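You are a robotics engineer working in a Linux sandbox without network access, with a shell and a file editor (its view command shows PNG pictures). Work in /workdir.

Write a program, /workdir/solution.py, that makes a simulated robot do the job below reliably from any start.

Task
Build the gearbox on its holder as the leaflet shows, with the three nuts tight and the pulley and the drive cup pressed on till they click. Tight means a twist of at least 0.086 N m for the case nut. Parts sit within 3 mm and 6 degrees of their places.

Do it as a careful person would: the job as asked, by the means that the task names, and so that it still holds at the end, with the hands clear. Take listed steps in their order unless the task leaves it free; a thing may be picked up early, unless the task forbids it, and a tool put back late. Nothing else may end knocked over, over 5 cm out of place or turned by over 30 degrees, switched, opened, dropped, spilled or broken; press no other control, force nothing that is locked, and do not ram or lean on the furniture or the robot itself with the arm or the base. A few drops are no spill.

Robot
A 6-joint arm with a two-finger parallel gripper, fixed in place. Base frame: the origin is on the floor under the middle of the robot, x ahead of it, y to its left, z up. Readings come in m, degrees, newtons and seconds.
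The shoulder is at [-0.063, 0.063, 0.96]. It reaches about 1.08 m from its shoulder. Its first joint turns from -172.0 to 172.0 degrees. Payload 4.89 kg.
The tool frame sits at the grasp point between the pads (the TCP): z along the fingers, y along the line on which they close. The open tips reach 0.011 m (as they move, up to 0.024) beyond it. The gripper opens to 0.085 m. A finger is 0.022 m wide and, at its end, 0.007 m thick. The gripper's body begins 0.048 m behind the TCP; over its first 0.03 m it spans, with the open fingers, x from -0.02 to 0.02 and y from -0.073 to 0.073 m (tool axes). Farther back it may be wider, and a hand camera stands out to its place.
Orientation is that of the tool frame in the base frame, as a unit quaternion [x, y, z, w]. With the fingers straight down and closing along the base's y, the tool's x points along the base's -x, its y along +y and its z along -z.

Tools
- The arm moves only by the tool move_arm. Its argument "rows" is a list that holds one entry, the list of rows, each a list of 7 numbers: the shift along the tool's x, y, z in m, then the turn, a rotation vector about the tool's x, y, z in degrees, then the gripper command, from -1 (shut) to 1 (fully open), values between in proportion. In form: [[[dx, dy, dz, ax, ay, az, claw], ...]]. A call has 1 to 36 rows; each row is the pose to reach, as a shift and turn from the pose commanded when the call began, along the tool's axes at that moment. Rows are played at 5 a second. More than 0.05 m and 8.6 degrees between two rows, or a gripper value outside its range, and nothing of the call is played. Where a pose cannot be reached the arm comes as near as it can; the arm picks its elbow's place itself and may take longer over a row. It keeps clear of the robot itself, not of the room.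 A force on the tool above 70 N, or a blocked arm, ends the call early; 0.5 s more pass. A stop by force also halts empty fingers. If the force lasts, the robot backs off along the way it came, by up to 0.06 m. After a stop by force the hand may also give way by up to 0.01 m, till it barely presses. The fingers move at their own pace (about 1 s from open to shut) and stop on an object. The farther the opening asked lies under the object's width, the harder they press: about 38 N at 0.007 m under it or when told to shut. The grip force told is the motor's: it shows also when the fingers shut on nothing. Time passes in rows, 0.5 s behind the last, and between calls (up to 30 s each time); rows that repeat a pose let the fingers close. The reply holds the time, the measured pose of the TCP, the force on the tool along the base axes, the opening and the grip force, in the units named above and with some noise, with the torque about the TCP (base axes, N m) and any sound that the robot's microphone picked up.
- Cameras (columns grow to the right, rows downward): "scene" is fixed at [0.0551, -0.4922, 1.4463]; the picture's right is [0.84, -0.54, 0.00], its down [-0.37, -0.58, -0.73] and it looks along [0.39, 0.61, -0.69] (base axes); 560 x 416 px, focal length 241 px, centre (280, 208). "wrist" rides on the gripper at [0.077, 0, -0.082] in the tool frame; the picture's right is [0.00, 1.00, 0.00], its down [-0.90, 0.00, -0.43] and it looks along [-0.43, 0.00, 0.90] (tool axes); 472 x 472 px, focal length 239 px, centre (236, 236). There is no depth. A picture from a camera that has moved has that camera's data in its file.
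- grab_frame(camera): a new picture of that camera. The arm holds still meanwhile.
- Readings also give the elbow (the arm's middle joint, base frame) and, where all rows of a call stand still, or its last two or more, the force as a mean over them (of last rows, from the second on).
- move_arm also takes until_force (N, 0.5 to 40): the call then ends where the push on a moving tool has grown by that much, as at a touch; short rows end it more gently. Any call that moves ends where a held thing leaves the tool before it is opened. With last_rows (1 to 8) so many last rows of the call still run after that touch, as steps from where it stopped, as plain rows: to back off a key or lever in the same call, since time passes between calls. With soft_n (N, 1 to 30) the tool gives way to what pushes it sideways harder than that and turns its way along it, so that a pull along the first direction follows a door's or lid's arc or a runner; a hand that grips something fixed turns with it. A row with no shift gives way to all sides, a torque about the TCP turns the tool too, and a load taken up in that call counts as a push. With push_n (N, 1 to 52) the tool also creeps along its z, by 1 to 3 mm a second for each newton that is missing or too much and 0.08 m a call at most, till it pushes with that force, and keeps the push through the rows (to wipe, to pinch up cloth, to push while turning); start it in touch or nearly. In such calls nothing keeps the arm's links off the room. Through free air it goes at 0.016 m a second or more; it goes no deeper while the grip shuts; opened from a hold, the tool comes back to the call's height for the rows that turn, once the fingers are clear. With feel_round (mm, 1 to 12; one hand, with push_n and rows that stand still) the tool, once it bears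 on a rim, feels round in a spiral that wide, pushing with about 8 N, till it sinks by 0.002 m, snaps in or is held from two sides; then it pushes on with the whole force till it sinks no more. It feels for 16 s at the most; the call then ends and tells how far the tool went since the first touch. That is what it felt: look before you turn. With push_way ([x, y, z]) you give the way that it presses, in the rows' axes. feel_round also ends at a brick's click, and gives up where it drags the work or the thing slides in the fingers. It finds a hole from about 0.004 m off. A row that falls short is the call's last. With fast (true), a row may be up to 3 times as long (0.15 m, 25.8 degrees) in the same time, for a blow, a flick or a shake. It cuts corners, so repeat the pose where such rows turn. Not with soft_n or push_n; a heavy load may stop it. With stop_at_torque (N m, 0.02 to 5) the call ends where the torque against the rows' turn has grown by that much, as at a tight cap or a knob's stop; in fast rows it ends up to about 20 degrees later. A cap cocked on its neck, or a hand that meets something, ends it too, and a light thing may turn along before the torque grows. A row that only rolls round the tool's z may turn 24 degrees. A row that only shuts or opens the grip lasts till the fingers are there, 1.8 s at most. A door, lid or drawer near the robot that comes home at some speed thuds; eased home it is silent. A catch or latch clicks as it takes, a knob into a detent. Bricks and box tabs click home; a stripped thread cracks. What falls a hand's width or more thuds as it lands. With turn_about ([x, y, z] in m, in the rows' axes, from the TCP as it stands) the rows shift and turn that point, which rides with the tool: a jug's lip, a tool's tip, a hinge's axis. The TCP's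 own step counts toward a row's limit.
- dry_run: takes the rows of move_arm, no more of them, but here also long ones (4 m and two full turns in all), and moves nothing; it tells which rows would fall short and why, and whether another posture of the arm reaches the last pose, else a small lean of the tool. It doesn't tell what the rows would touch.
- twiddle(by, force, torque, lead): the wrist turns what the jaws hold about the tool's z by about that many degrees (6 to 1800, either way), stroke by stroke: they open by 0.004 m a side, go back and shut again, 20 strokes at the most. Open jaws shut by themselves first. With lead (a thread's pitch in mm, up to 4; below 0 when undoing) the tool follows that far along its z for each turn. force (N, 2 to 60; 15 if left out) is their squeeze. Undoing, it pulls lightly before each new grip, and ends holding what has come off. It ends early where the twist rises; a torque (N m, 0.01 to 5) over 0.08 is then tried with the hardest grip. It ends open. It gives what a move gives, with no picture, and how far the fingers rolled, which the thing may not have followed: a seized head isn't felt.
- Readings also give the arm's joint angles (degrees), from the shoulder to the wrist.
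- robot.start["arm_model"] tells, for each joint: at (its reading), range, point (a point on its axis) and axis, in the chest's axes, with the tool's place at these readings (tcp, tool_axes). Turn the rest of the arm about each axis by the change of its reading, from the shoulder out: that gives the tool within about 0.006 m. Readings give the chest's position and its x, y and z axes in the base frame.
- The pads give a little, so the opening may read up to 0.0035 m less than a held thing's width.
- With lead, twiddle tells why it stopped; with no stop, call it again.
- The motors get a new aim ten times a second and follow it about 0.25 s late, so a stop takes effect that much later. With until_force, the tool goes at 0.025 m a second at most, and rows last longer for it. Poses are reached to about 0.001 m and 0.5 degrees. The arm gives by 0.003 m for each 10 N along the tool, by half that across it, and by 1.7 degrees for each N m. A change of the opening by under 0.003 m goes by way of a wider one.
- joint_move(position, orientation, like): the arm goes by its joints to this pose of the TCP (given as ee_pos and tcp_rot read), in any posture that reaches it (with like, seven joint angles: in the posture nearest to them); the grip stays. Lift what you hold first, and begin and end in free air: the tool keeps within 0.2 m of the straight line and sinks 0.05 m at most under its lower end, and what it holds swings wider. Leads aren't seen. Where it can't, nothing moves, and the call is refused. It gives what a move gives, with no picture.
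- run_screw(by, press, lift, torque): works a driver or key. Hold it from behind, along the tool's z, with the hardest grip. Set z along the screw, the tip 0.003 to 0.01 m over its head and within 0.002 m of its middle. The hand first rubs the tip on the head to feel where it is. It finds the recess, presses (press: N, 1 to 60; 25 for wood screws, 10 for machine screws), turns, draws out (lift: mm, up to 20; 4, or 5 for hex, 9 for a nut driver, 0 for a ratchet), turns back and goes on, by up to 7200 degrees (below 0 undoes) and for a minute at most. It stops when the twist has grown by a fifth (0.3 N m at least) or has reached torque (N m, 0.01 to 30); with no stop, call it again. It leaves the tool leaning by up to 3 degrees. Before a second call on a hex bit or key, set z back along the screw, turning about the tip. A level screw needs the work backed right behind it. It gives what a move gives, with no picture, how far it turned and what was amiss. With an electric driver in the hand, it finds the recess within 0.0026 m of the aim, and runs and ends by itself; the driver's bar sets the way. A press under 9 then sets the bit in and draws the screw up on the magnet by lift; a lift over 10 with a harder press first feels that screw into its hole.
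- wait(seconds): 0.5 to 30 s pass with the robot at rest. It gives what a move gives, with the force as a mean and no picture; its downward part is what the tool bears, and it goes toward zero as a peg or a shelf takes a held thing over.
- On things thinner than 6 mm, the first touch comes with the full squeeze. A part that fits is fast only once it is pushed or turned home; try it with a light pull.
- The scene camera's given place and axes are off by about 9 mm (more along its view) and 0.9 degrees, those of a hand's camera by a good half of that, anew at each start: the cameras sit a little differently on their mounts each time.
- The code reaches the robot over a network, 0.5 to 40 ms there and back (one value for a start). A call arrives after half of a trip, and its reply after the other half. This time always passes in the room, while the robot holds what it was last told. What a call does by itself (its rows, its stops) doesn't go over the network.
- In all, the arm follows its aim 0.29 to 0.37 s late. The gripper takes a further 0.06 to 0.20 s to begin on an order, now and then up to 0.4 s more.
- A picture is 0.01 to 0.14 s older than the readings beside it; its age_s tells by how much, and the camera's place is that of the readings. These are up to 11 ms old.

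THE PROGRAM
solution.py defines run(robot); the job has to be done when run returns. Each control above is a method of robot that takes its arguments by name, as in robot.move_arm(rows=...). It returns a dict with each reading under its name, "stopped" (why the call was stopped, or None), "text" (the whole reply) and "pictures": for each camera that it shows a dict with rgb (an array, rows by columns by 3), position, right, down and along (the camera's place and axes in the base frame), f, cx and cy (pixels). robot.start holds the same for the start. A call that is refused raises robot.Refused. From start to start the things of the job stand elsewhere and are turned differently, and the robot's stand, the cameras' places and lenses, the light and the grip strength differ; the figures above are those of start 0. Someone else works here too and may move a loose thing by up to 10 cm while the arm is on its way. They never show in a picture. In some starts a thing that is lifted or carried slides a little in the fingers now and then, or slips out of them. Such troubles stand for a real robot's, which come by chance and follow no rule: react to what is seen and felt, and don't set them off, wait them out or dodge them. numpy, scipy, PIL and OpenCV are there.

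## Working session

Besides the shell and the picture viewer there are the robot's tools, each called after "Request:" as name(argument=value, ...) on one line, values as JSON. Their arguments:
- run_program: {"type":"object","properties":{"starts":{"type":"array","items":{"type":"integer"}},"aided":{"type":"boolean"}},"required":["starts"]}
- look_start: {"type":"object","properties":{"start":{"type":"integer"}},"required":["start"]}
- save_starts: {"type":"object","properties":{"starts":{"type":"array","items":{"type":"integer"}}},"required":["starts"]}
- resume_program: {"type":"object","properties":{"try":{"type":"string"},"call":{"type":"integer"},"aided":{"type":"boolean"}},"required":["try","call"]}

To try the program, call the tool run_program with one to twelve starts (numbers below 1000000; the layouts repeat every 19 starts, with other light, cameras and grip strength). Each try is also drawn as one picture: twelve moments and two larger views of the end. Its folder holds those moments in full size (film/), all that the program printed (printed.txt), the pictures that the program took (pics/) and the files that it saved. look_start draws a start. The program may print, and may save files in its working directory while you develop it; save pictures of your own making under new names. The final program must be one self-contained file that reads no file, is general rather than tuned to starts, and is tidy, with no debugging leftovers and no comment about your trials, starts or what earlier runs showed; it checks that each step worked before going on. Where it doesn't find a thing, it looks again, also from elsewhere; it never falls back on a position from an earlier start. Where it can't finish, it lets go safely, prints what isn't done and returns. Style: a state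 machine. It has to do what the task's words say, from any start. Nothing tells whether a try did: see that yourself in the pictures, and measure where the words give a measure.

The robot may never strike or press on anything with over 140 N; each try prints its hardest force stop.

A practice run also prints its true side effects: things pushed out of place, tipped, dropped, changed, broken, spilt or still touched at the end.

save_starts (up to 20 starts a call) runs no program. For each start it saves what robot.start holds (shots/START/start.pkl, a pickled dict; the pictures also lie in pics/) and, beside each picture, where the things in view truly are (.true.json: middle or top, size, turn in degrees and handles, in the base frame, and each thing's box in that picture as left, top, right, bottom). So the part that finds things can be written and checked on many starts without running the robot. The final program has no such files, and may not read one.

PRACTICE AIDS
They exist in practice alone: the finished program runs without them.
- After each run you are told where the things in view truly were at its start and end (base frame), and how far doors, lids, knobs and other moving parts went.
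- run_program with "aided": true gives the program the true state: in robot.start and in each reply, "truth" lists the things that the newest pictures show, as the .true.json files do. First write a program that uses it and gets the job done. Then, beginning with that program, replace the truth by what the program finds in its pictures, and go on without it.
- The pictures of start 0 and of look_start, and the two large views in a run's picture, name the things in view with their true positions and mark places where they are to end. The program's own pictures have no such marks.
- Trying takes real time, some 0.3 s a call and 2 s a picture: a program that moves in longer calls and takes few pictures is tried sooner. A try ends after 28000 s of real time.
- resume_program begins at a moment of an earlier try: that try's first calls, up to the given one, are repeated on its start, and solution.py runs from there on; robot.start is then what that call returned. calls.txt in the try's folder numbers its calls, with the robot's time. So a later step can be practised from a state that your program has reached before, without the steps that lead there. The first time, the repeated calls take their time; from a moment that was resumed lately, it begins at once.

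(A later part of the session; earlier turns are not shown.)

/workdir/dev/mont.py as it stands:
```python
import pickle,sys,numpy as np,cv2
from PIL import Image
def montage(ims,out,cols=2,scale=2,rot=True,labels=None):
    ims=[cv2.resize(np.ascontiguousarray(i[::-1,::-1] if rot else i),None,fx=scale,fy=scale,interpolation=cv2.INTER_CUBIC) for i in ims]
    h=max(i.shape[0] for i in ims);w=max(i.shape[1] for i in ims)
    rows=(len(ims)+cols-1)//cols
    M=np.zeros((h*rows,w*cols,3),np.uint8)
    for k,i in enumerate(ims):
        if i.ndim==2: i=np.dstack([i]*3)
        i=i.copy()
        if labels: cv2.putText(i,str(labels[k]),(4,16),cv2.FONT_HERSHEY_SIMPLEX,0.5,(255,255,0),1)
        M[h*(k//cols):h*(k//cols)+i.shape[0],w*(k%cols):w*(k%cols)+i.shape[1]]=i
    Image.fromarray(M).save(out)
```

```bash
cd /workdir; cat src/g_hand.py src/h_job.py
```

```text
# ---------------------------------------------------------------- the hand

CARRYING_HEIGHT = 50.0      # of fingertips and held parts over the holder's top


class Trouble(Exception):
    """Something did not go as planned; place is where to look again."""

    def __init__(self, what, place=None):
        super().__init__(what)
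        self.place = place


@dataclass(eq=False)
class Grasp:
    """A way to grip a part. At pitch 0 the tool is in line with it."""
    spin: float
    pitch: float
    play: float = 14.0      # how much wider than the part the fingers come down
    blockers: tuple = ()

    def tool(self, part):
        """The tool's pose, with the fingertips' lower corner at the kind's grip height."""
        kind = part.kind
        frame, grip_z = part.pose, kind.grip_z
        if kind.is_round:
            axis = frame[:3, 2]
            frame = shift(*frame[:3, 3]) @ turn(z=heading(axis) if 5 < part.lean < 175 else 0) @ turn(y=part.lean)
        if part.lean > 150:
            frame, grip_z = frame @ shift(z=kind.shape.high[2]) @ turn(y=180), 2.5
        side = 1 if self.pitch >= 0 else -1
        corner = side * np.interp(abs(self.pitch), (0, 10, 20, 45, 90), (-11, -6, -4, 0, 4))
        return (frame @ shift(kind.grip_x) @ turn(z=self.spin) @ shift(corner, 0, grip_z) @ turn(y=-self.pitch)
                @ TOOL_DOWN @ shift(-11 * side, 0, -tip_depth(kind.width)))


class Hand:
    """Plans and makes the hand's moves among the things on the bench, and takes its pictures."""

    def __init__(self, robot):
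        self.robot, self.arm, self.bench = robot, Arm(robot), None
        self.kind, self.held = None, None   # the part in the fingers, and its pose in the tool frame
        picture = robot.start['pictures']['wrist']
        self.mount = shift(*apply(inverse(View(picture, tool=self.arm.pose).nominal), np.multiply(picture['position'], 1000)))
        self.lens = apply(inverse(self.arm.pose), np.multiply(picture['position'], 1000))

    def solid(self, tool, gap=None):
        return Solid(hand_shape(round(self.arm.gap if gap is None else gap)), tool)

    def solids(self, tool):
        """The hand and what it holds."""
        if self.kind is None:
            return [self.solid(tool)]
        return [self.solid(tool, self.kind.width), Solid(self.kind.shape, tool @ self.held)]

    def is_free(self, tool, room):
        return self.arm.reaches(tool) and all(self.bench.gap(solid) >= room for solid in self.solids(tool))

    def lowest(self, tool):
        return min(apply(solid.pose, solid.shape.corners)[:, 2].min() for solid in self.solids(tool))

    # Moving

    def check_hold(self):
        if self.kind and self.arm.width < max(self.kind.width - 6, 0.35 * self.kind.width):
            name, self.kind = self.kind.name, None
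            raise Trouble(f'the {name} slipped out of the fingers', self.arm.pose[:3, 3])

    def move(self, pose, pace=20.0):
        arrived = self.arm.move(pose, pace)
        self.check_hold()
        if not arrived:
            raise Trouble(f"a move was stopped: {self.arm.reading['stopped']}", self.arm.pose[:3, 3])

    def route(self, goal):
        """Up, across and down to the goal, at the least height that clears everything."""
        start = self.arm.aim
        floor = min(pose[2, 3] - self.lowest(pose) for pose in (start, goal)) + self.bench.top + CARRYING_HEIGHT
        for z in floor + np.arange(0, 240, 12):
            up, over = (shift(z=max(0, z - pose[2, 3])) @ pose for pose in (start, goal))
            across = divide(self.arm.crossing(up, over), 40)
            if all(self.bench.gap(solid) > 5 for pose in [up, *across] for solid in self.solids(pose)):
                rise = divide(straight(start, up), 25) + [up] if up[2, 3] > start[2, 3] + 1 else []
                sink = [over] + divide(straight(over, goal), 25) if over[2, 3] > goal[2, 3] + 1 else []
                return rise + across + sink
        raise Trouble('there is no free way for the hand')

    def travel(self, goal):
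        for _ in range(3):
            arrived = self.arm.glide(self.route(goal))
            self.check_hold()
            if arrived:
                return
        raise Trouble(f"a move was stopped: {self.arm.reading['stopped']}", self.arm.pose[:3, 3])

    # Looking

    def look(self):
        picture = self.robot.grab_frame(camera='wrist')['pictures']['wrist']
        return View(picture, self.mount, self.arm.pose, self.arm.width)

    def look_at(self, target, distance, spin=0.0, pitch=0.0):
        """A picture of the target, from the free pose nearest to the one asked; None if there is none."""
        sight = shift(*-(self.lens + distance * turn(y=-10)[:3, 2]))
        for other_spin in (spin, 0):
            for lean in sorted(range(-40, 50, 5), key=lambda lean: abs(lean - pitch)):
                tool = self.arm.pointing(target, other_spin, lean) @ sight
                if self.lowest(tool) > self.bench.top + CARRYING_HEIGHT + 5 and self.is_free(tool, 18) \
                        and self.arm.reaches(tool, 15):
                    self.travel(tool)
                    return self.look()
        return self.look_at(target, distance + 50, spin, pitch) if distance < 330 else None

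    def pictures_of(self, targets, distance, spin=0.0):
        self.arm.gap = 85.0
        return [view for view in (self.look_at(target, distance, spin) for target in targets) if view]

    def look_from_above(self, tool):
        """A picture from over this tool pose, with the camera moved toward its axis where there is room."""
        for x, y in ((-60, 0), (-30, 45), (-30, -45), (-30, 0), (0, 0)):
            pose = tool @ shift(x, y)
            if self.is_free(pose, 10):
                break
        self.travel(pose)
        return self.bench.study(self.look())

    # Gripping

    def grasps(self, part):
        """The ways to grip the part that the arm can manage, best first."""
        spins = range(0, 360, 15 if part.kind.is_round else 180)
        for pitches in ((0,), (10, -10, 20, -20), (30, -30, -45, 45), (-60, 60)):
            rated = []
            for grasp in (Grasp(spin, pitch) for spin in spins for pitch in pitches):
                cost = self.rate(grasp, part)
                if cost is not None:
                    rated.append((cost, grasp))
            yield from (grasp for _, grasp in sorted(rated, key=lambda pair: pair[0]))

    def rate(self, grasp, part):
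        """Sets the grasp's play and blockers and gives its cost; None if it cannot be done."""
        tool = grasp.tool(part)
        lean, slope = angle_between(tool[:3, 2], -UP), abs(tool[2, 1])
        stops = tool, tool @ shift(z=-50), shift(z=CARRYING_HEIGHT + 20) @ tool
        if lean > 62 or slope > (0.5 if part.lean < 60 else 0.15) or not all(map(self.arm.reaches, stops)):
            return None
        for grasp.play in (14.0, 7.0):
            hands = [self.solid(tool, part.kind.width + play) for play in (grasp.play, 0)]
            room = min(map(self.bench.fixed_gap, hands))
            gaps = {other: hands[0].gap_to(other) for other in self.bench.loose if other is not part}
            grasp.blockers = tuple(other for other, gap in gaps.items() if gap < 2)
            if room > 0.8 and not grasp.blockers:
                break
        if room < 0.8 or hands[0].gap_to(part) < 1:
            return None
        spare = min(self.bench.fixed_gap(self.solid(tool @ shift(z=-12), part.kind.width + grasp.play)), 10, *gaps.values())
        return (abs(grasp.pitch) + 0.3 * lean + 40 * slope + 0.03 * abs(self.arm.attitude(tool)[2])
                - grasp.play - 2 * spare + 100 * len(grasp.blockers))

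    def pick(self, part, grasp):
        """From just over the part: goes down, grips it and lifts it off."""
        arm, tool = self.arm, grasp.tool(part)
        depth = (inverse(tool) @ arm.pose)[2, 3]
        self.move(tool @ shift(z=depth), 10)
        arm.settle(tool @ shift(z=depth), 0.5)
        if arm.touch(arm.aim @ shift(z=-depth), 6, 3) and (inverse(tool) @ arm.pose)[2, 3] < -1.5:
            raise Trouble(f'the fingers met something beside the {part.kind.name}', part.middle)
        arm.settle(tool, 0.5)
        arm.grip(0)
        if not -4 < arm.width - part.kind.width < 2.5:
            raise Trouble(f'the fingers did not close on the {part.kind.name}', part.middle)
        self.bench.loose.remove(part)
        self.kind, self.held = part.kind, squared(inverse(arm.pose) @ part.pose, part.kind)
        self.move(shift(z=12) @ arm.aim, 4)

    def look_at_held(self):
        """Corrects the held part's pose by a picture of it."""
        view, tool = self.look(), self.arm.pose
        spread = [2, 0.3, 0.2, 0.3, 0.3, 0.3 if self.kind.is_round else 3]
        pose = fit_pose(self.kind.shape, tool @ self.held, [view], spread, axes=tool[:3, :3])
        self.held = inverse(tool) @ pose

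    def let_go(self):
        """Opens a little and draws back till the fingers are clear of the part."""
        arm = self.arm
        part = Part(self.kind, arm.pose @ self.held)
        self.kind = None
        arm.grip(part.kind.width + 5)
        inside = tip_depth(part.kind.width) - apply(self.held, part.shape.corners)[:, 2].min()
        self.move(arm.aim @ shift(z=-5), 2.5)
        self.move(arm.aim @ shift(z=-inside - 3), 8)
        return part

    def resting_place(self, kind, held, near):
        """A tool pose that sets such a part down in the open: upright if it can, else on its side."""
        grid = [apply(self.bench.pose, [x, y, 0]) for x in range(-260, 261, 40) for y in (-230, -190, -150, -70, 0, 70, 140)]
        grid.sort(key=lambda point: distance_across(point, near) + 0.5 * distance_across(point, self.bench.pose[:3, 3]))
        for lean in (0, 90):
            if angle_between(turn(y=lean)[:3, :3] @ inverse(held)[:3, 2], -UP) > 62 and lean == 0:
                continue
            for point in grid:
                for pose in self.poses_at(kind, held, point, lean):
                    tool = pose @ inverse(held)
                    hand = self.solid(tool, kind.width + 5)
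                    if self.arm.reaches(tool, 25) and self.arm.reaches(shift(z=80) @ tool, 25) and self.bench.gap(hand) > 0.8:
                        return tool
        return None

    def poses_at(self, kind, held, point, lean):
        """The poses in which the part can rest at a point, if that is level and has room round it."""
        yard = Solid(turned_shape([(kind.shape.radius + 22, 2.5, 45)]), shift(*point[:2], self.bench.height(point)))
        level = np.ptp(self.bench.height(point + trace(circle(kind.shape.radius + 4), 0)[0])) == 0
        if not level or self.bench.gap(yard) <= 0:
            return []
        back = inverse(held)[:3, 2]
        rest = turn(y=lean) @ turn(z=-heading(back) if lean else 0) @ shift(*-kind.shape.middle)
        poses = [self.bench.lower(kind.shape, shift(*point) @ turn(z=h) @ rest) for h in range(0, 360, 30)]
        return sorted(poses, key=lambda pose: abs(self.arm.attitude(pose @ inverse(held))[2]))


def squared(held, kind):
    """The held pose once the pads have centred the part and turned its axis into their plane."""
    axis = held[:3, 2]
    pivot = apply(held, [kind.grip_x, 0, 0]) + axis * ((tip_depth(kind.width) * UP - held[:3, 3]) @ axis)
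    swing = unit(np.cross(axis, axis * [1, 0, 1])) * angle_between(axis, axis * [1, 0, 1])
    return shift(pivot[0], 0, pivot[2]) @ turn(*swing) @ shift(*-pivot) @ held

# ---------------------------------------------------------------- the job

MOST_TRIES = 9              # grips for one step
NUT_PITCH_GRIP = 3.3        # how far under the nut's width the fingers close to run it down
SEATED_TORQUE, TIGHT_TORQUE = 0.06, 0.125
# Distance, spin and pitch of the pictures that calibrate the hand camera.
HOLDER_VIEWS = ((170, -70, 0), (190, -145, -25), (180, -70, -30), (170, 0, 20), (170, 70, 0), (190, 145, -25), (190, 70, 20))
# Rows on the bench and spin of the hand, for the first survey and for the later ones.
SURVEYS = (((-230, -85, 60, 205), 0), ((-300, -160, -20, 130, 250), 30), ((-260, -120, 20, 170), -40),
           ((-200, -60, 90, 230), 70))


class State(Enum):
    FIND_BENCH = auto()
    SURVEY = auto()
    CHOOSE = auto()
    PICK = auto()
    SET_ASIDE = auto()
    INSERT = auto()
    TIGHTEN = auto()
    PRESS = auto()
    CHECK = auto()
    LOOK_AROUND = auto()
    FINISH = auto()
    END = auto()


class Job:
    """The state machine. Each state is the method of the same name and returns the next state."""

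    def __init__(self, robot):
        self.robot, self.hand = robot, Hand(robot)
        self.arm = self.hand.arm
        self.steps = list(STEPS)
        self.tries = self.surveys = 0
        self.part = self.grasp = self.spot = None
        self.aside = False

    @property
    def bench(self):
        return self.hand.bench

    @property
    def step(self):
        return self.steps[0]

    @property
    def seat(self):
        """Where the current step's part belongs."""
        return self.bench.case @ shift(*self.step.place)

    def run(self):
        state = State.FIND_BENCH
        while state is not State.END:
            try:
                state = getattr(self, state.name.lower())()
            except Trouble as trouble:
                state = self.recover(state, trouble)

    def recover(self, state, trouble):
        print(f'{state.name.lower()}: {trouble}')
        self.tries += 1
        if state is State.FINISH:
            return State.END
        if self.tries > MOST_TRIES or state is State.FIND_BENCH:
            return State.FINISH
        if self.hand.kind:
            return State.SET_ASIDE
        self.spot = trouble.place
        self.arm.grip(max(self.arm.gap, self.arm.width + 6))
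        return State.SURVEY if self.spot is None else State.LOOK_AROUND

    # Finding things

    def find_bench(self):
        """Finds the holder, first in the scene picture, and calibrates the hand camera on it."""
        hand = self.hand
        scene = [View(self.robot.start['pictures']['scene'])]
        pose, _ = match_bench(scene, shift(z=USUAL_HOLDER_TOP), 1100, np.arange(0, 360, 4), 20)
        pose, _ = match_bench(scene, pose, 50, np.arange(-4, 4.1), 8)
        for spin in (0, 60, -60):
            hand.bench = Bench(pose)
            pose, _ = match_bench(hand.pictures_of([pose[:3, 3]], 330, spin), pose, 48, np.arange(-4, 4.1), 4)
            hand.bench = Bench(pose)
            views = [hand.look_at(pose[:3, 3], *attitude) for attitude in HOLDER_VIEWS]
            views = [view for view in views if view]
            mount, pose = calibrate([(view, holder_rim) for view in views], hand.mount, pose, (28, 14, 6, 3), 0.02)
            sightings = [(view, marks) for view in views for marks in (scribed_line, mat_grid)]
            mount, pose = calibrate(sightings, mount, pose, (5, 3, 2, 1.5), 0.5)
            if share_in_place(views, pose, scribed_line) > 0.5 and share_in_place(views, pose, mat_grid) > 0.6:
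                hand.mount, hand.bench = mount, Bench(pose)
                return State.SURVEY
        raise Trouble('the holder was not found')

    def survey(self):
        """Looks over the whole bench, each time from other places."""
        if self.surveys == len(SURVEYS):
            return State.FINISH
        rows, spin = SURVEYS[self.surveys]
        self.surveys += 1
        targets = [[x, y, -8] for k, y in enumerate(rows) for x in (-290, -95, 95, 290)[::(-1) ** k]]
        views = self.hand.pictures_of([*apply(self.bench.pose, targets)], 230, spin)
        views += [view for view in (self.hand.look_at(self.bench.pose[:3, 3], 180, side) for side in (-70, 70)) if view]
        self.list_parts(views, WORK_AREA)
        return State.CHOOSE

    def look_around(self):
        """Looks afresh at what lies round a spot."""
        x, y, _ = self.bench.local(self.spot)
        targets = [[x + dx, y + dy, -8] for dx, dy in ((-60, -60), (60, -60), (0, 0), (60, 60), (-60, 60))]
        views = self.hand.pictures_of(apply(self.bench.pose, targets), 200)
        x0, x1, y0, y1 = WORK_AREA
        self.list_parts(views, (max(x - 140, x0), min(x + 140, x1), max(y - 140, y0), min(y + 140, y1)))
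        return State.CHOOSE

    def list_parts(self, views, area):
        bench = self.bench
        bench.loose = [part for part in bench.loose if not within(area, *bench.local(part.middle)[:2], -15)]
        for view in views:
            bench.study(view)
        if area is WORK_AREA:
            bench.find_leaflet(views)
        bench.find_parts(views, area)
        if within(area, 0, 0, 60):
            bench.find_on_holder(views)

    # Moving parts

    def choose(self):
        """Settles what to grip next and how: the step's part, or first a part that is in the way."""
        if not self.steps:
            return State.FINISH
        wanted = sorted((part for part in self.bench.loose if part.kind is self.step.kind), key=lambda p: -p.likeness)
        if not wanted:
            return State.SURVEY
        in_the_way = [part for part in self.blocking_the_seat() if part is not wanted[0]]
        queue = in_the_way + wanted[:1]
        for part in queue:
            blockers = []
            for grasp in self.hand.grasps(part):
                blockers += grasp.blockers
                self.aside = part is not wanted[0] or grasp.pitch != 0 or part.lean > 150
                held = inverse(grasp.tool(part)) @ part.pose
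                if not grasp.blockers and (not self.aside or self.hand.resting_place(part.kind, held, part.middle) is not None):
                    self.part, self.grasp = part, grasp
                    return State.PICK
            queue += [other for other in dict.fromkeys(blockers) if other not in queue]
        raise Trouble(f'there is no way to grip the {self.step.kind.name}', wanted[0].middle)

    def blocking_the_seat(self):
        """The loose parts that the step's part or the hand would meet at its place."""
        step = self.step
        tool = Grasp(step.closing - 90, 0).tool(Part(step.kind, self.seat))
        solids = Solid(step.kind.shape, self.seat), self.hand.solid(tool, step.kind.width + 5)
        return [part for part in self.bench.loose if min(solid.gap_to(part) for solid in solids) < 3
                or within(HOLDER_AREA, *self.bench.local(part.middle)[:2])]

    def pick(self):
        """Takes two close pictures of the part, and grips it if they show it where it was."""
        hand, bench, part, grasp = self.hand, self.bench, self.part, self.grasp
        self.arm.gap = part.kind.width + grasp.play
        tool = grasp.tool(part)
        depth = 8 + tip_depth(part.kind.width) - apply(inverse(tool) @ part.pose, part.shape.corners)[:, 2].min()
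        views = [hand.look_from_above(tool @ shift(z=-max(depth, 55)))]
        self.confirm(views)
        hand.move(grasp.tool(self.part) @ shift(z=-max(depth, 55)))
        hand.move(grasp.tool(self.part) @ shift(z=-depth))
        views.append(bench.study(hand.look()))
        self.confirm(views)
        self.spot = self.part.middle
        hand.pick(self.part, grasp)
        return State.SET_ASIDE if self.aside else State.INSERT

    def confirm(self, views):
        seen = self.bench.refit(self.part, views)
        if seen.likeness < 0.45:
            raise Trouble(f'the {seen.kind.name} is not where it was', self.part.middle)
        self.part.pose = seen.pose

    def set_aside(self):
        """Sets the held part down in the open, from where it can be gripped straight."""
        hand, arm = self.hand, self.arm
        self.tries += 1
        hand.travel(shift(z=max(0, self.bench.top + CARRYING_HEIGHT - hand.lowest(arm.aim))) @ arm.aim)
        hand.look_at_held()
        tool = hand.resting_place(hand.kind, hand.held, self.spot)
        if tool is None:
            raise Trouble(f'there is no room to set the {hand.kind.name} down')
        hand.travel(shift(z=12) @ tool)
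        arm.touch(shift(z=-16) @ arm.aim, 3)
        self.bench.loose.append(hand.let_go())
        return State.LOOK_AROUND

    def tool_at_seat(self):
        """The tool pose that puts the held part in its place."""
        hand, step = self.hand, self.step
        if not step.kind.is_round:
            return self.seat @ inverse(hand.held)
        across = heading(inverse(hand.held)[:3, 1])
        tools = [self.seat @ turn(z=step.closing + half - across) @ inverse(hand.held) for half in (0, 180)]
        return min(tools, key=lambda tool: abs(self.arm.attitude(tool)[2]))

    def insert(self):
        """Lowers the held part into its place, feeling round where it bears on a rim."""
        hand, arm, step = self.hand, self.arm, self.step
        hand.travel(shift(z=step.entry + 12) @ self.tool_at_seat())
        for _ in range(3):
            hand.look_at_held()
            tool = self.tool_at_seat()
            hand.move(shift(z=step.entry + 1.5) @ tool, 6)
            arm.settle(shift(z=step.entry + 1.5) @ tool)
            arm.touch(shift(z=-step.entry - 5.5) @ arm.aim, 5)
            if arm.pose[2, 3] > tool[2, 3] + step.slack and step.kind not in (PULLEY, DRIVE_CUP):
                arm.play([arm.aim] * 3, push_n=10, feel_round=2.5)
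            hand.check_hold()
            if step.kind in (PULLEY, DRIVE_CUP) and arm.pose[2, 3] < tool[2, 3] + 8:
                return State.PRESS
            if arm.pose[2, 3] < tool[2, 3] + step.slack:
                if step.kind is NUT:
                    return State.TIGHTEN
                hand.let_go()
                return State.CHECK
            hand.move(shift(z=tool[2, 3] + step.entry + 12 - arm.pose[2, 3]) @ arm.aim, 4)
        raise Trouble(f'the {step.kind.name} does not go in')

    def press(self):
        """Pushes the held part on till it clicks."""
        for force in (10, 20, 30):
            if 'snap' in self.arm.reading['text']:
                break
            self.arm.touch(shift(z=-12) @ self.arm.aim, force)
        self.hand.let_go()
        return State.CHECK

    def tighten(self):
        """Runs the nut down with light strokes, then twists it tight with firm ones."""
        arm, sweep, width = self.arm, self.step.sweep, NUT.width
        axis = arm.aim
        self.hand.kind = None

        def turning(start, end, gap, pace, depth=0.0):
            angles = np.linspace(start, end, 1 + max(1, int(np.ceil(abs(end - start) / pace))))[1:]
            return [(axis @ shift(z=depth) @ turn(z=angle), gap) for angle in angles]

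        def back(start, gap, depth=0.0):
            """Opens, turns back and closes again."""
            return (turning(start, start, width + 5, 1) + turning(start, -sweep, width + 5, 22)
                    + turning(-sweep, -sweep, width + 5, 1, depth) * (depth > 0) + turning(-sweep, -sweep, gap, 1, depth))

        def angle():
            return heading((inverse(axis) @ arm.aim)[:3, 0])

        light = width - NUT_PITCH_GRIP
        arm.call(*zip(*turning(0, sweep, 0, 22)), stop_at_torque=SEATED_TORQUE)
        for _ in range(20):
            rows = back(angle(), light) + turning(-sweep, sweep, light, 22) + back(sweep, light) + turning(-sweep, sweep, light, 22)
            if not arm.call(*zip(*rows), stop_at_torque=SEATED_TORQUE):
                break
        firm, held_fast = width - 5.5, 0
        for _ in range(12):
            rows = back(angle(), firm, 2.5)
            arm.call(*zip(*rows, rows[-1]))
            if arm.call(*zip(*turning(-sweep, sweep, firm, 4, 2.5)), stop_at_torque=TIGHT_TORQUE):
                firm, held_fast = firm - 0.5, 0
            else:
                held_fast += 1
            if held_fast == 2:
                break
        arm.grip(width + 5)
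        self.hand.move(shift(z=22) @ arm.aim, 8)
        if held_fast < 2:
            raise Trouble('the nut does not get tight', self.seat[:3, 3])
        return State.CHECK

    def check(self):
        """Looks whether the part sits in its place; if it sits near it, it is gripped and fitted again."""
        hand, bench, step = self.hand, self.bench, self.step
        views = [bench.study(hand.look())]
        self.arm.gap = 50.0 if step.kind.is_round else 85.0
        views.append(hand.look_from_above(shift(z=25) @ self.arm.aim))
        pose = self.seat
        for _ in range(2):
            pose = fit_pose(step.kind.shape, pose, views, [2, 2, 2, 3, 3, 3], bench.fitted)
        part = Part(step.kind, pose)
        off = inverse(self.seat) @ pose
        sits = np.hypot(*off[:2, 3]) < 2 and off[2, 3] < 1.8 and part.lean < 4
        if edge_score(part.shape, pose, views, bench.fitted) < 0.3:
            raise Trouble(f'the {step.kind.name} is not to be seen in its place', part.middle)
        if not sits:
            bench.loose.append(part)
            self.tries += 1
            return State.CHOOSE if self.tries <= MOST_TRIES else State.FINISH
        bench.fitted.append(Part(step.kind, self.seat))
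        self.steps.pop(0)
        self.tries = 0
        return State.CHOOSE

    def finish(self):
        """Takes the hand clear of the work and tells what is left."""
        for step in self.steps:
            print(f'Not done: {step}')
        if not self.steps:
            print('The gearbox is built.')
        self.arm.gap = 85.0
        self.hand.travel(self.arm.pointing(apply(self.bench.pose, [0, -120, 200])))
        return State.END


def run(robot):
    Job(robot).run()
```

```bash
cd /workdir; cat dev/lib.py dev/t_find.py dev/collect.py dev/model0.py; ls runs | tail -30; ls runs/015_start1* | head -30; ls pics | head -50
```

```text
import sys,pickle,time,json,glob;sys.path.insert(0,'/workdir/dev')
exec(''.join(open(f).read() for f in sorted(glob.glob('/workdir/src/[a-y]_*.py'))))
from mont import montage
np.set_printoptions(suppress=True,precision=2,linewidth=200)
def start(s): return pickle.load(open(f'/workdir/shots/{s}/start.pkl','rb'))
def truth(s):
    T={}
    for c in('scene','wrist'):
        for t in json.load(open(f'/workdir/shots/{s}/pics/000_{c}.true.json'))['things']: T[(t['name'],tuple(t['centre']))]=t
    return list(T.values())
def draw(view,shape,pose,others=(),size=260,dots=True):
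    pts,_=view.visible_edges(shape,pose,others); c=view.project(apply(pose,shape.middle)); h=shape.radius*1.25*view.focal/((apply(pose,shape.middle)-view.eye)@view.camera[:3,2])
    k=size/(2*h); M=np.array([[k,0,size/2-k*c[0]],[0,k,size/2-k*c[1]]])
    im=cv2.warpAffine(view.rgb,M,(size,size),flags=cv2.INTER_CUBIC).clip(0,255); im=(255*(im/255)**.7).astype(np.uint8)
    for q in (view.project(pts)*k+M[:,2] if len(pts) and dots else []): cv2.circle(im,(int(round(q[0])),int(round(q[1]))),1,(0,255,255),-1)
    return im
NAMES={'lower gear case':LOWER_CASE,'upper gear case':UPPER_CASE,'large ball bearing':LARGE_BEARING,'small ball bearing':SMALL_BEARING,'differential gear':DIFFERENTIAL,'idler gear':IDLER,'top shaft':TOP_SHAFT,'large bearing carrier':LARGE_CARRIER,'small bearing carrier':SMALL_CARRIER,'case nut':NUT,'belt pulley':PULLEY,'drive cup':DRIVE_CUP}
SETS=sorted(glob.glob('/workdir/runs/01[145]_start*'),key=lambda d:int(d.split('start')[-1]))
def load(d):
    D=pickle.load(open(d+'/log.pkl','rb')); m,h=pickle.load(open(d+'/cal.pkl','rb'))
    V=[View(l['pic'],m,l['tool'],l['gap']) for l in D['log']]
    T=[]
    for l in D['log']:
        for t in l['truth']:
            if t['name'] in NAMES and not any(u['name']==t['name'] and np.linalg.norm(np.subtract(u['centre'],t['centre']))<.004 for u in T): T.append(t)
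    return D,V,h,T
def truepose(t):
    k=NAMES[t['name']]; return shift(*np.multiply(t['centre'],1000))@turn(z=t['yaw'])@shift(*-k.shape.middle)
exec(open('/workdir/dev/lib.py').read())
for d in [SETS[int(i)] for i in sys.argv[1:]]:
    D,V,h,T=load(d); b=Bench(h); t=time.time()
    for v in V: b.study(v)
    b.find_leaflet(V); b.find_parts(V,WORK_AREA); t1=time.time()-t; n=len(b.loose); b.find_on_holder(V)
    out=[]; used=set(); E=[]
    for i,p in enumerate(b.loose):
        tr=min(T,key=lambda t:np.linalg.norm(np.multiply(t['centre'],1000)-p.middle)+3*(NAMES[t['name']] is not p.kind)); e=np.linalg.norm(np.multiply(tr['centre'],1000)-p.middle); used.add(id(tr)); E.append(e)
        if NAMES[tr['name']] is not p.kind or e>2 or abs(p.lean-tr['tilt'])>2 or p.likeness<.8 or i>=n: out.append(f"{p.kind.name} {b.local(p.middle).round()} lean {p.lean:.0f}/{tr['tilt']} like {p.likeness:.2f} e {e:.1f} {tr['name']}")
    out+=[f"MISSED {t['name']} {b.local(np.multiply(t['centre'],1000)).round()}" for t in T if id(t) not in used]
    print(d.split('_')[-1],len(b.loose),round(t1),round(time.time()-t),'leaflet',b.leaflet.shape.low[2],b.leaflet.shape.high[2],'median e',round(np.median(E),1),*['\n     '+o for o in out],flush=True)

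import pickle
def run(robot):
    arm=Arm(robot); log=[]
    pic=robot.start['pictures']['wrist']; v=View(pic,tool=arm.pose)
    mount=shift(*apply(inverse(v.nominal),np.multiply(pic['position'],1000)))
    lens=apply(inverse(arm.pose),np.multiply(pic['position'],1000))
    def look(tag):
        o=robot.grab_frame(camera='wrist'); log.append(dict(tag=tag,pic=o['pictures']['wrist'],tool=arm.pose,gap=arm.width,truth=o.get('truth')))
        return View(o['pictures']['wrist'],mount,arm.pose,arm.width)
    def go(p):
        arm.glide(divide(arm.crossing(arm.aim,p),45))
        e=np.linalg.norm(arm.pose[:3,3]-p[:3,3])
        if e>2 or arm.reading['stopped']: print('short',e,arm.reading['stopped'])
    def viewpoint(target,dist,spin=0,ray=10):
        for pitch in range(0,50,5):
            T=arm.pointing(target,spin,pitch)@shift(*-(lens+dist*turn(y=-ray)[:3,2]))
            c=apply(inverse(B)@T,hand_shape(85).corners)
            clear=(c[:,2]>75).all() and (c[:,2]+8>(c[:,1]-227)*1.38+35).all()
            if arm.reaches(T,15) and clear: return T
    V=[View(robot.start['pictures']['scene'])]
    B,sc=match_bench(V,shift(0,0,750),1100,np.arange(0,360,4),20)
    B,sc=match_bench(V,B,50,np.arange(-4,4.1,1),8)
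    go(viewpoint(B[:3,3],330)); v=look('overview')
    B,sc=match_bench([v],B,48,np.arange(-4,4.1,1),4); print(B[:3,3],heading(B[:3,0]),sc)
    for spin,d in((-70,170),(-145,190),(0,170),(145,190),(70,170)):
        go(viewpoint(B[:3,3],d,spin)); look('cal')
    for i,y in enumerate((-230,-85,60,205)):
        for x in (-290,-95,95,290)[::(-1)**i]:
            T=viewpoint(apply(B,[x,y,-8]),230)
            if T is None: T=viewpoint(apply(B,[x,y,-8]),330)
            if T is None: print('none',x,y); continue
            go(T); look('survey')
    pickle.dump(dict(log=log,B=B,mount=mount,start={k:v for k,v in robot.start.items()}),open('log.pkl','wb'))
MODEL0={'arm_model': {'at': [62.8, 0.9, 0.0, 100.29, 101.19, 90.0, 62.8], 'range': [[-170.0, 170.0], [-95.0, 112.0], [0.0, 0.0], [2.0, 164.0], [-66.0, 273.0], [-170.0, 170.0], [-175.0, 175.0]], 'point': [[0.06, 0.0, 0.0], [-0.0627, 0.0631, 0.0], [-0.0627, 0.0631, 0.0], [0.0568, 0.0091, 0.4249], [0.2326, 0.3511, 0.3489], [0.1196, 0.4092, 0.3489], [0.1653, 0.4981, 0.2489]], 'axis': [[0.0, 0.0, 1.0], [-0.8894, 0.4571, 0.0], [0.0, 0.0, 0.0], [-0.8894, 0.4571, 0.0], [0.8894, -0.4571, 0.0], [-0.4571, -0.8894, 0.0], [0.0, 0.0, -1.0]], 'slides': [False, False, False, False, False, False, False], 'tcp': [0.1653, 0.4981, 0.1068], 'tool_axes': [[-1.0, 0.0, 0.0], [0.0, 1.0, 0.0], [0.0, 0.0, -1.0]]}, 'chest position': [0.0001, -0.0001, 0.9601]}
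008_start0
009_start0
010_start0
011_start0
011_start11
011_start13
011_start15
011_start2
011_start5
012_start11
012_start15
012_start5
013_start11
013_start15
014_start1
014_start10
014_start12
014_start14
014_start16
014_start17
014_start3
014_start4
014_start6
014_start7
014_start8
014_start9
015_start18
015_start24
015_start30
015_start37
cal.pkl
calls.txt
film
film.png
log.pkl
pics
printed.txt
solution.py
```

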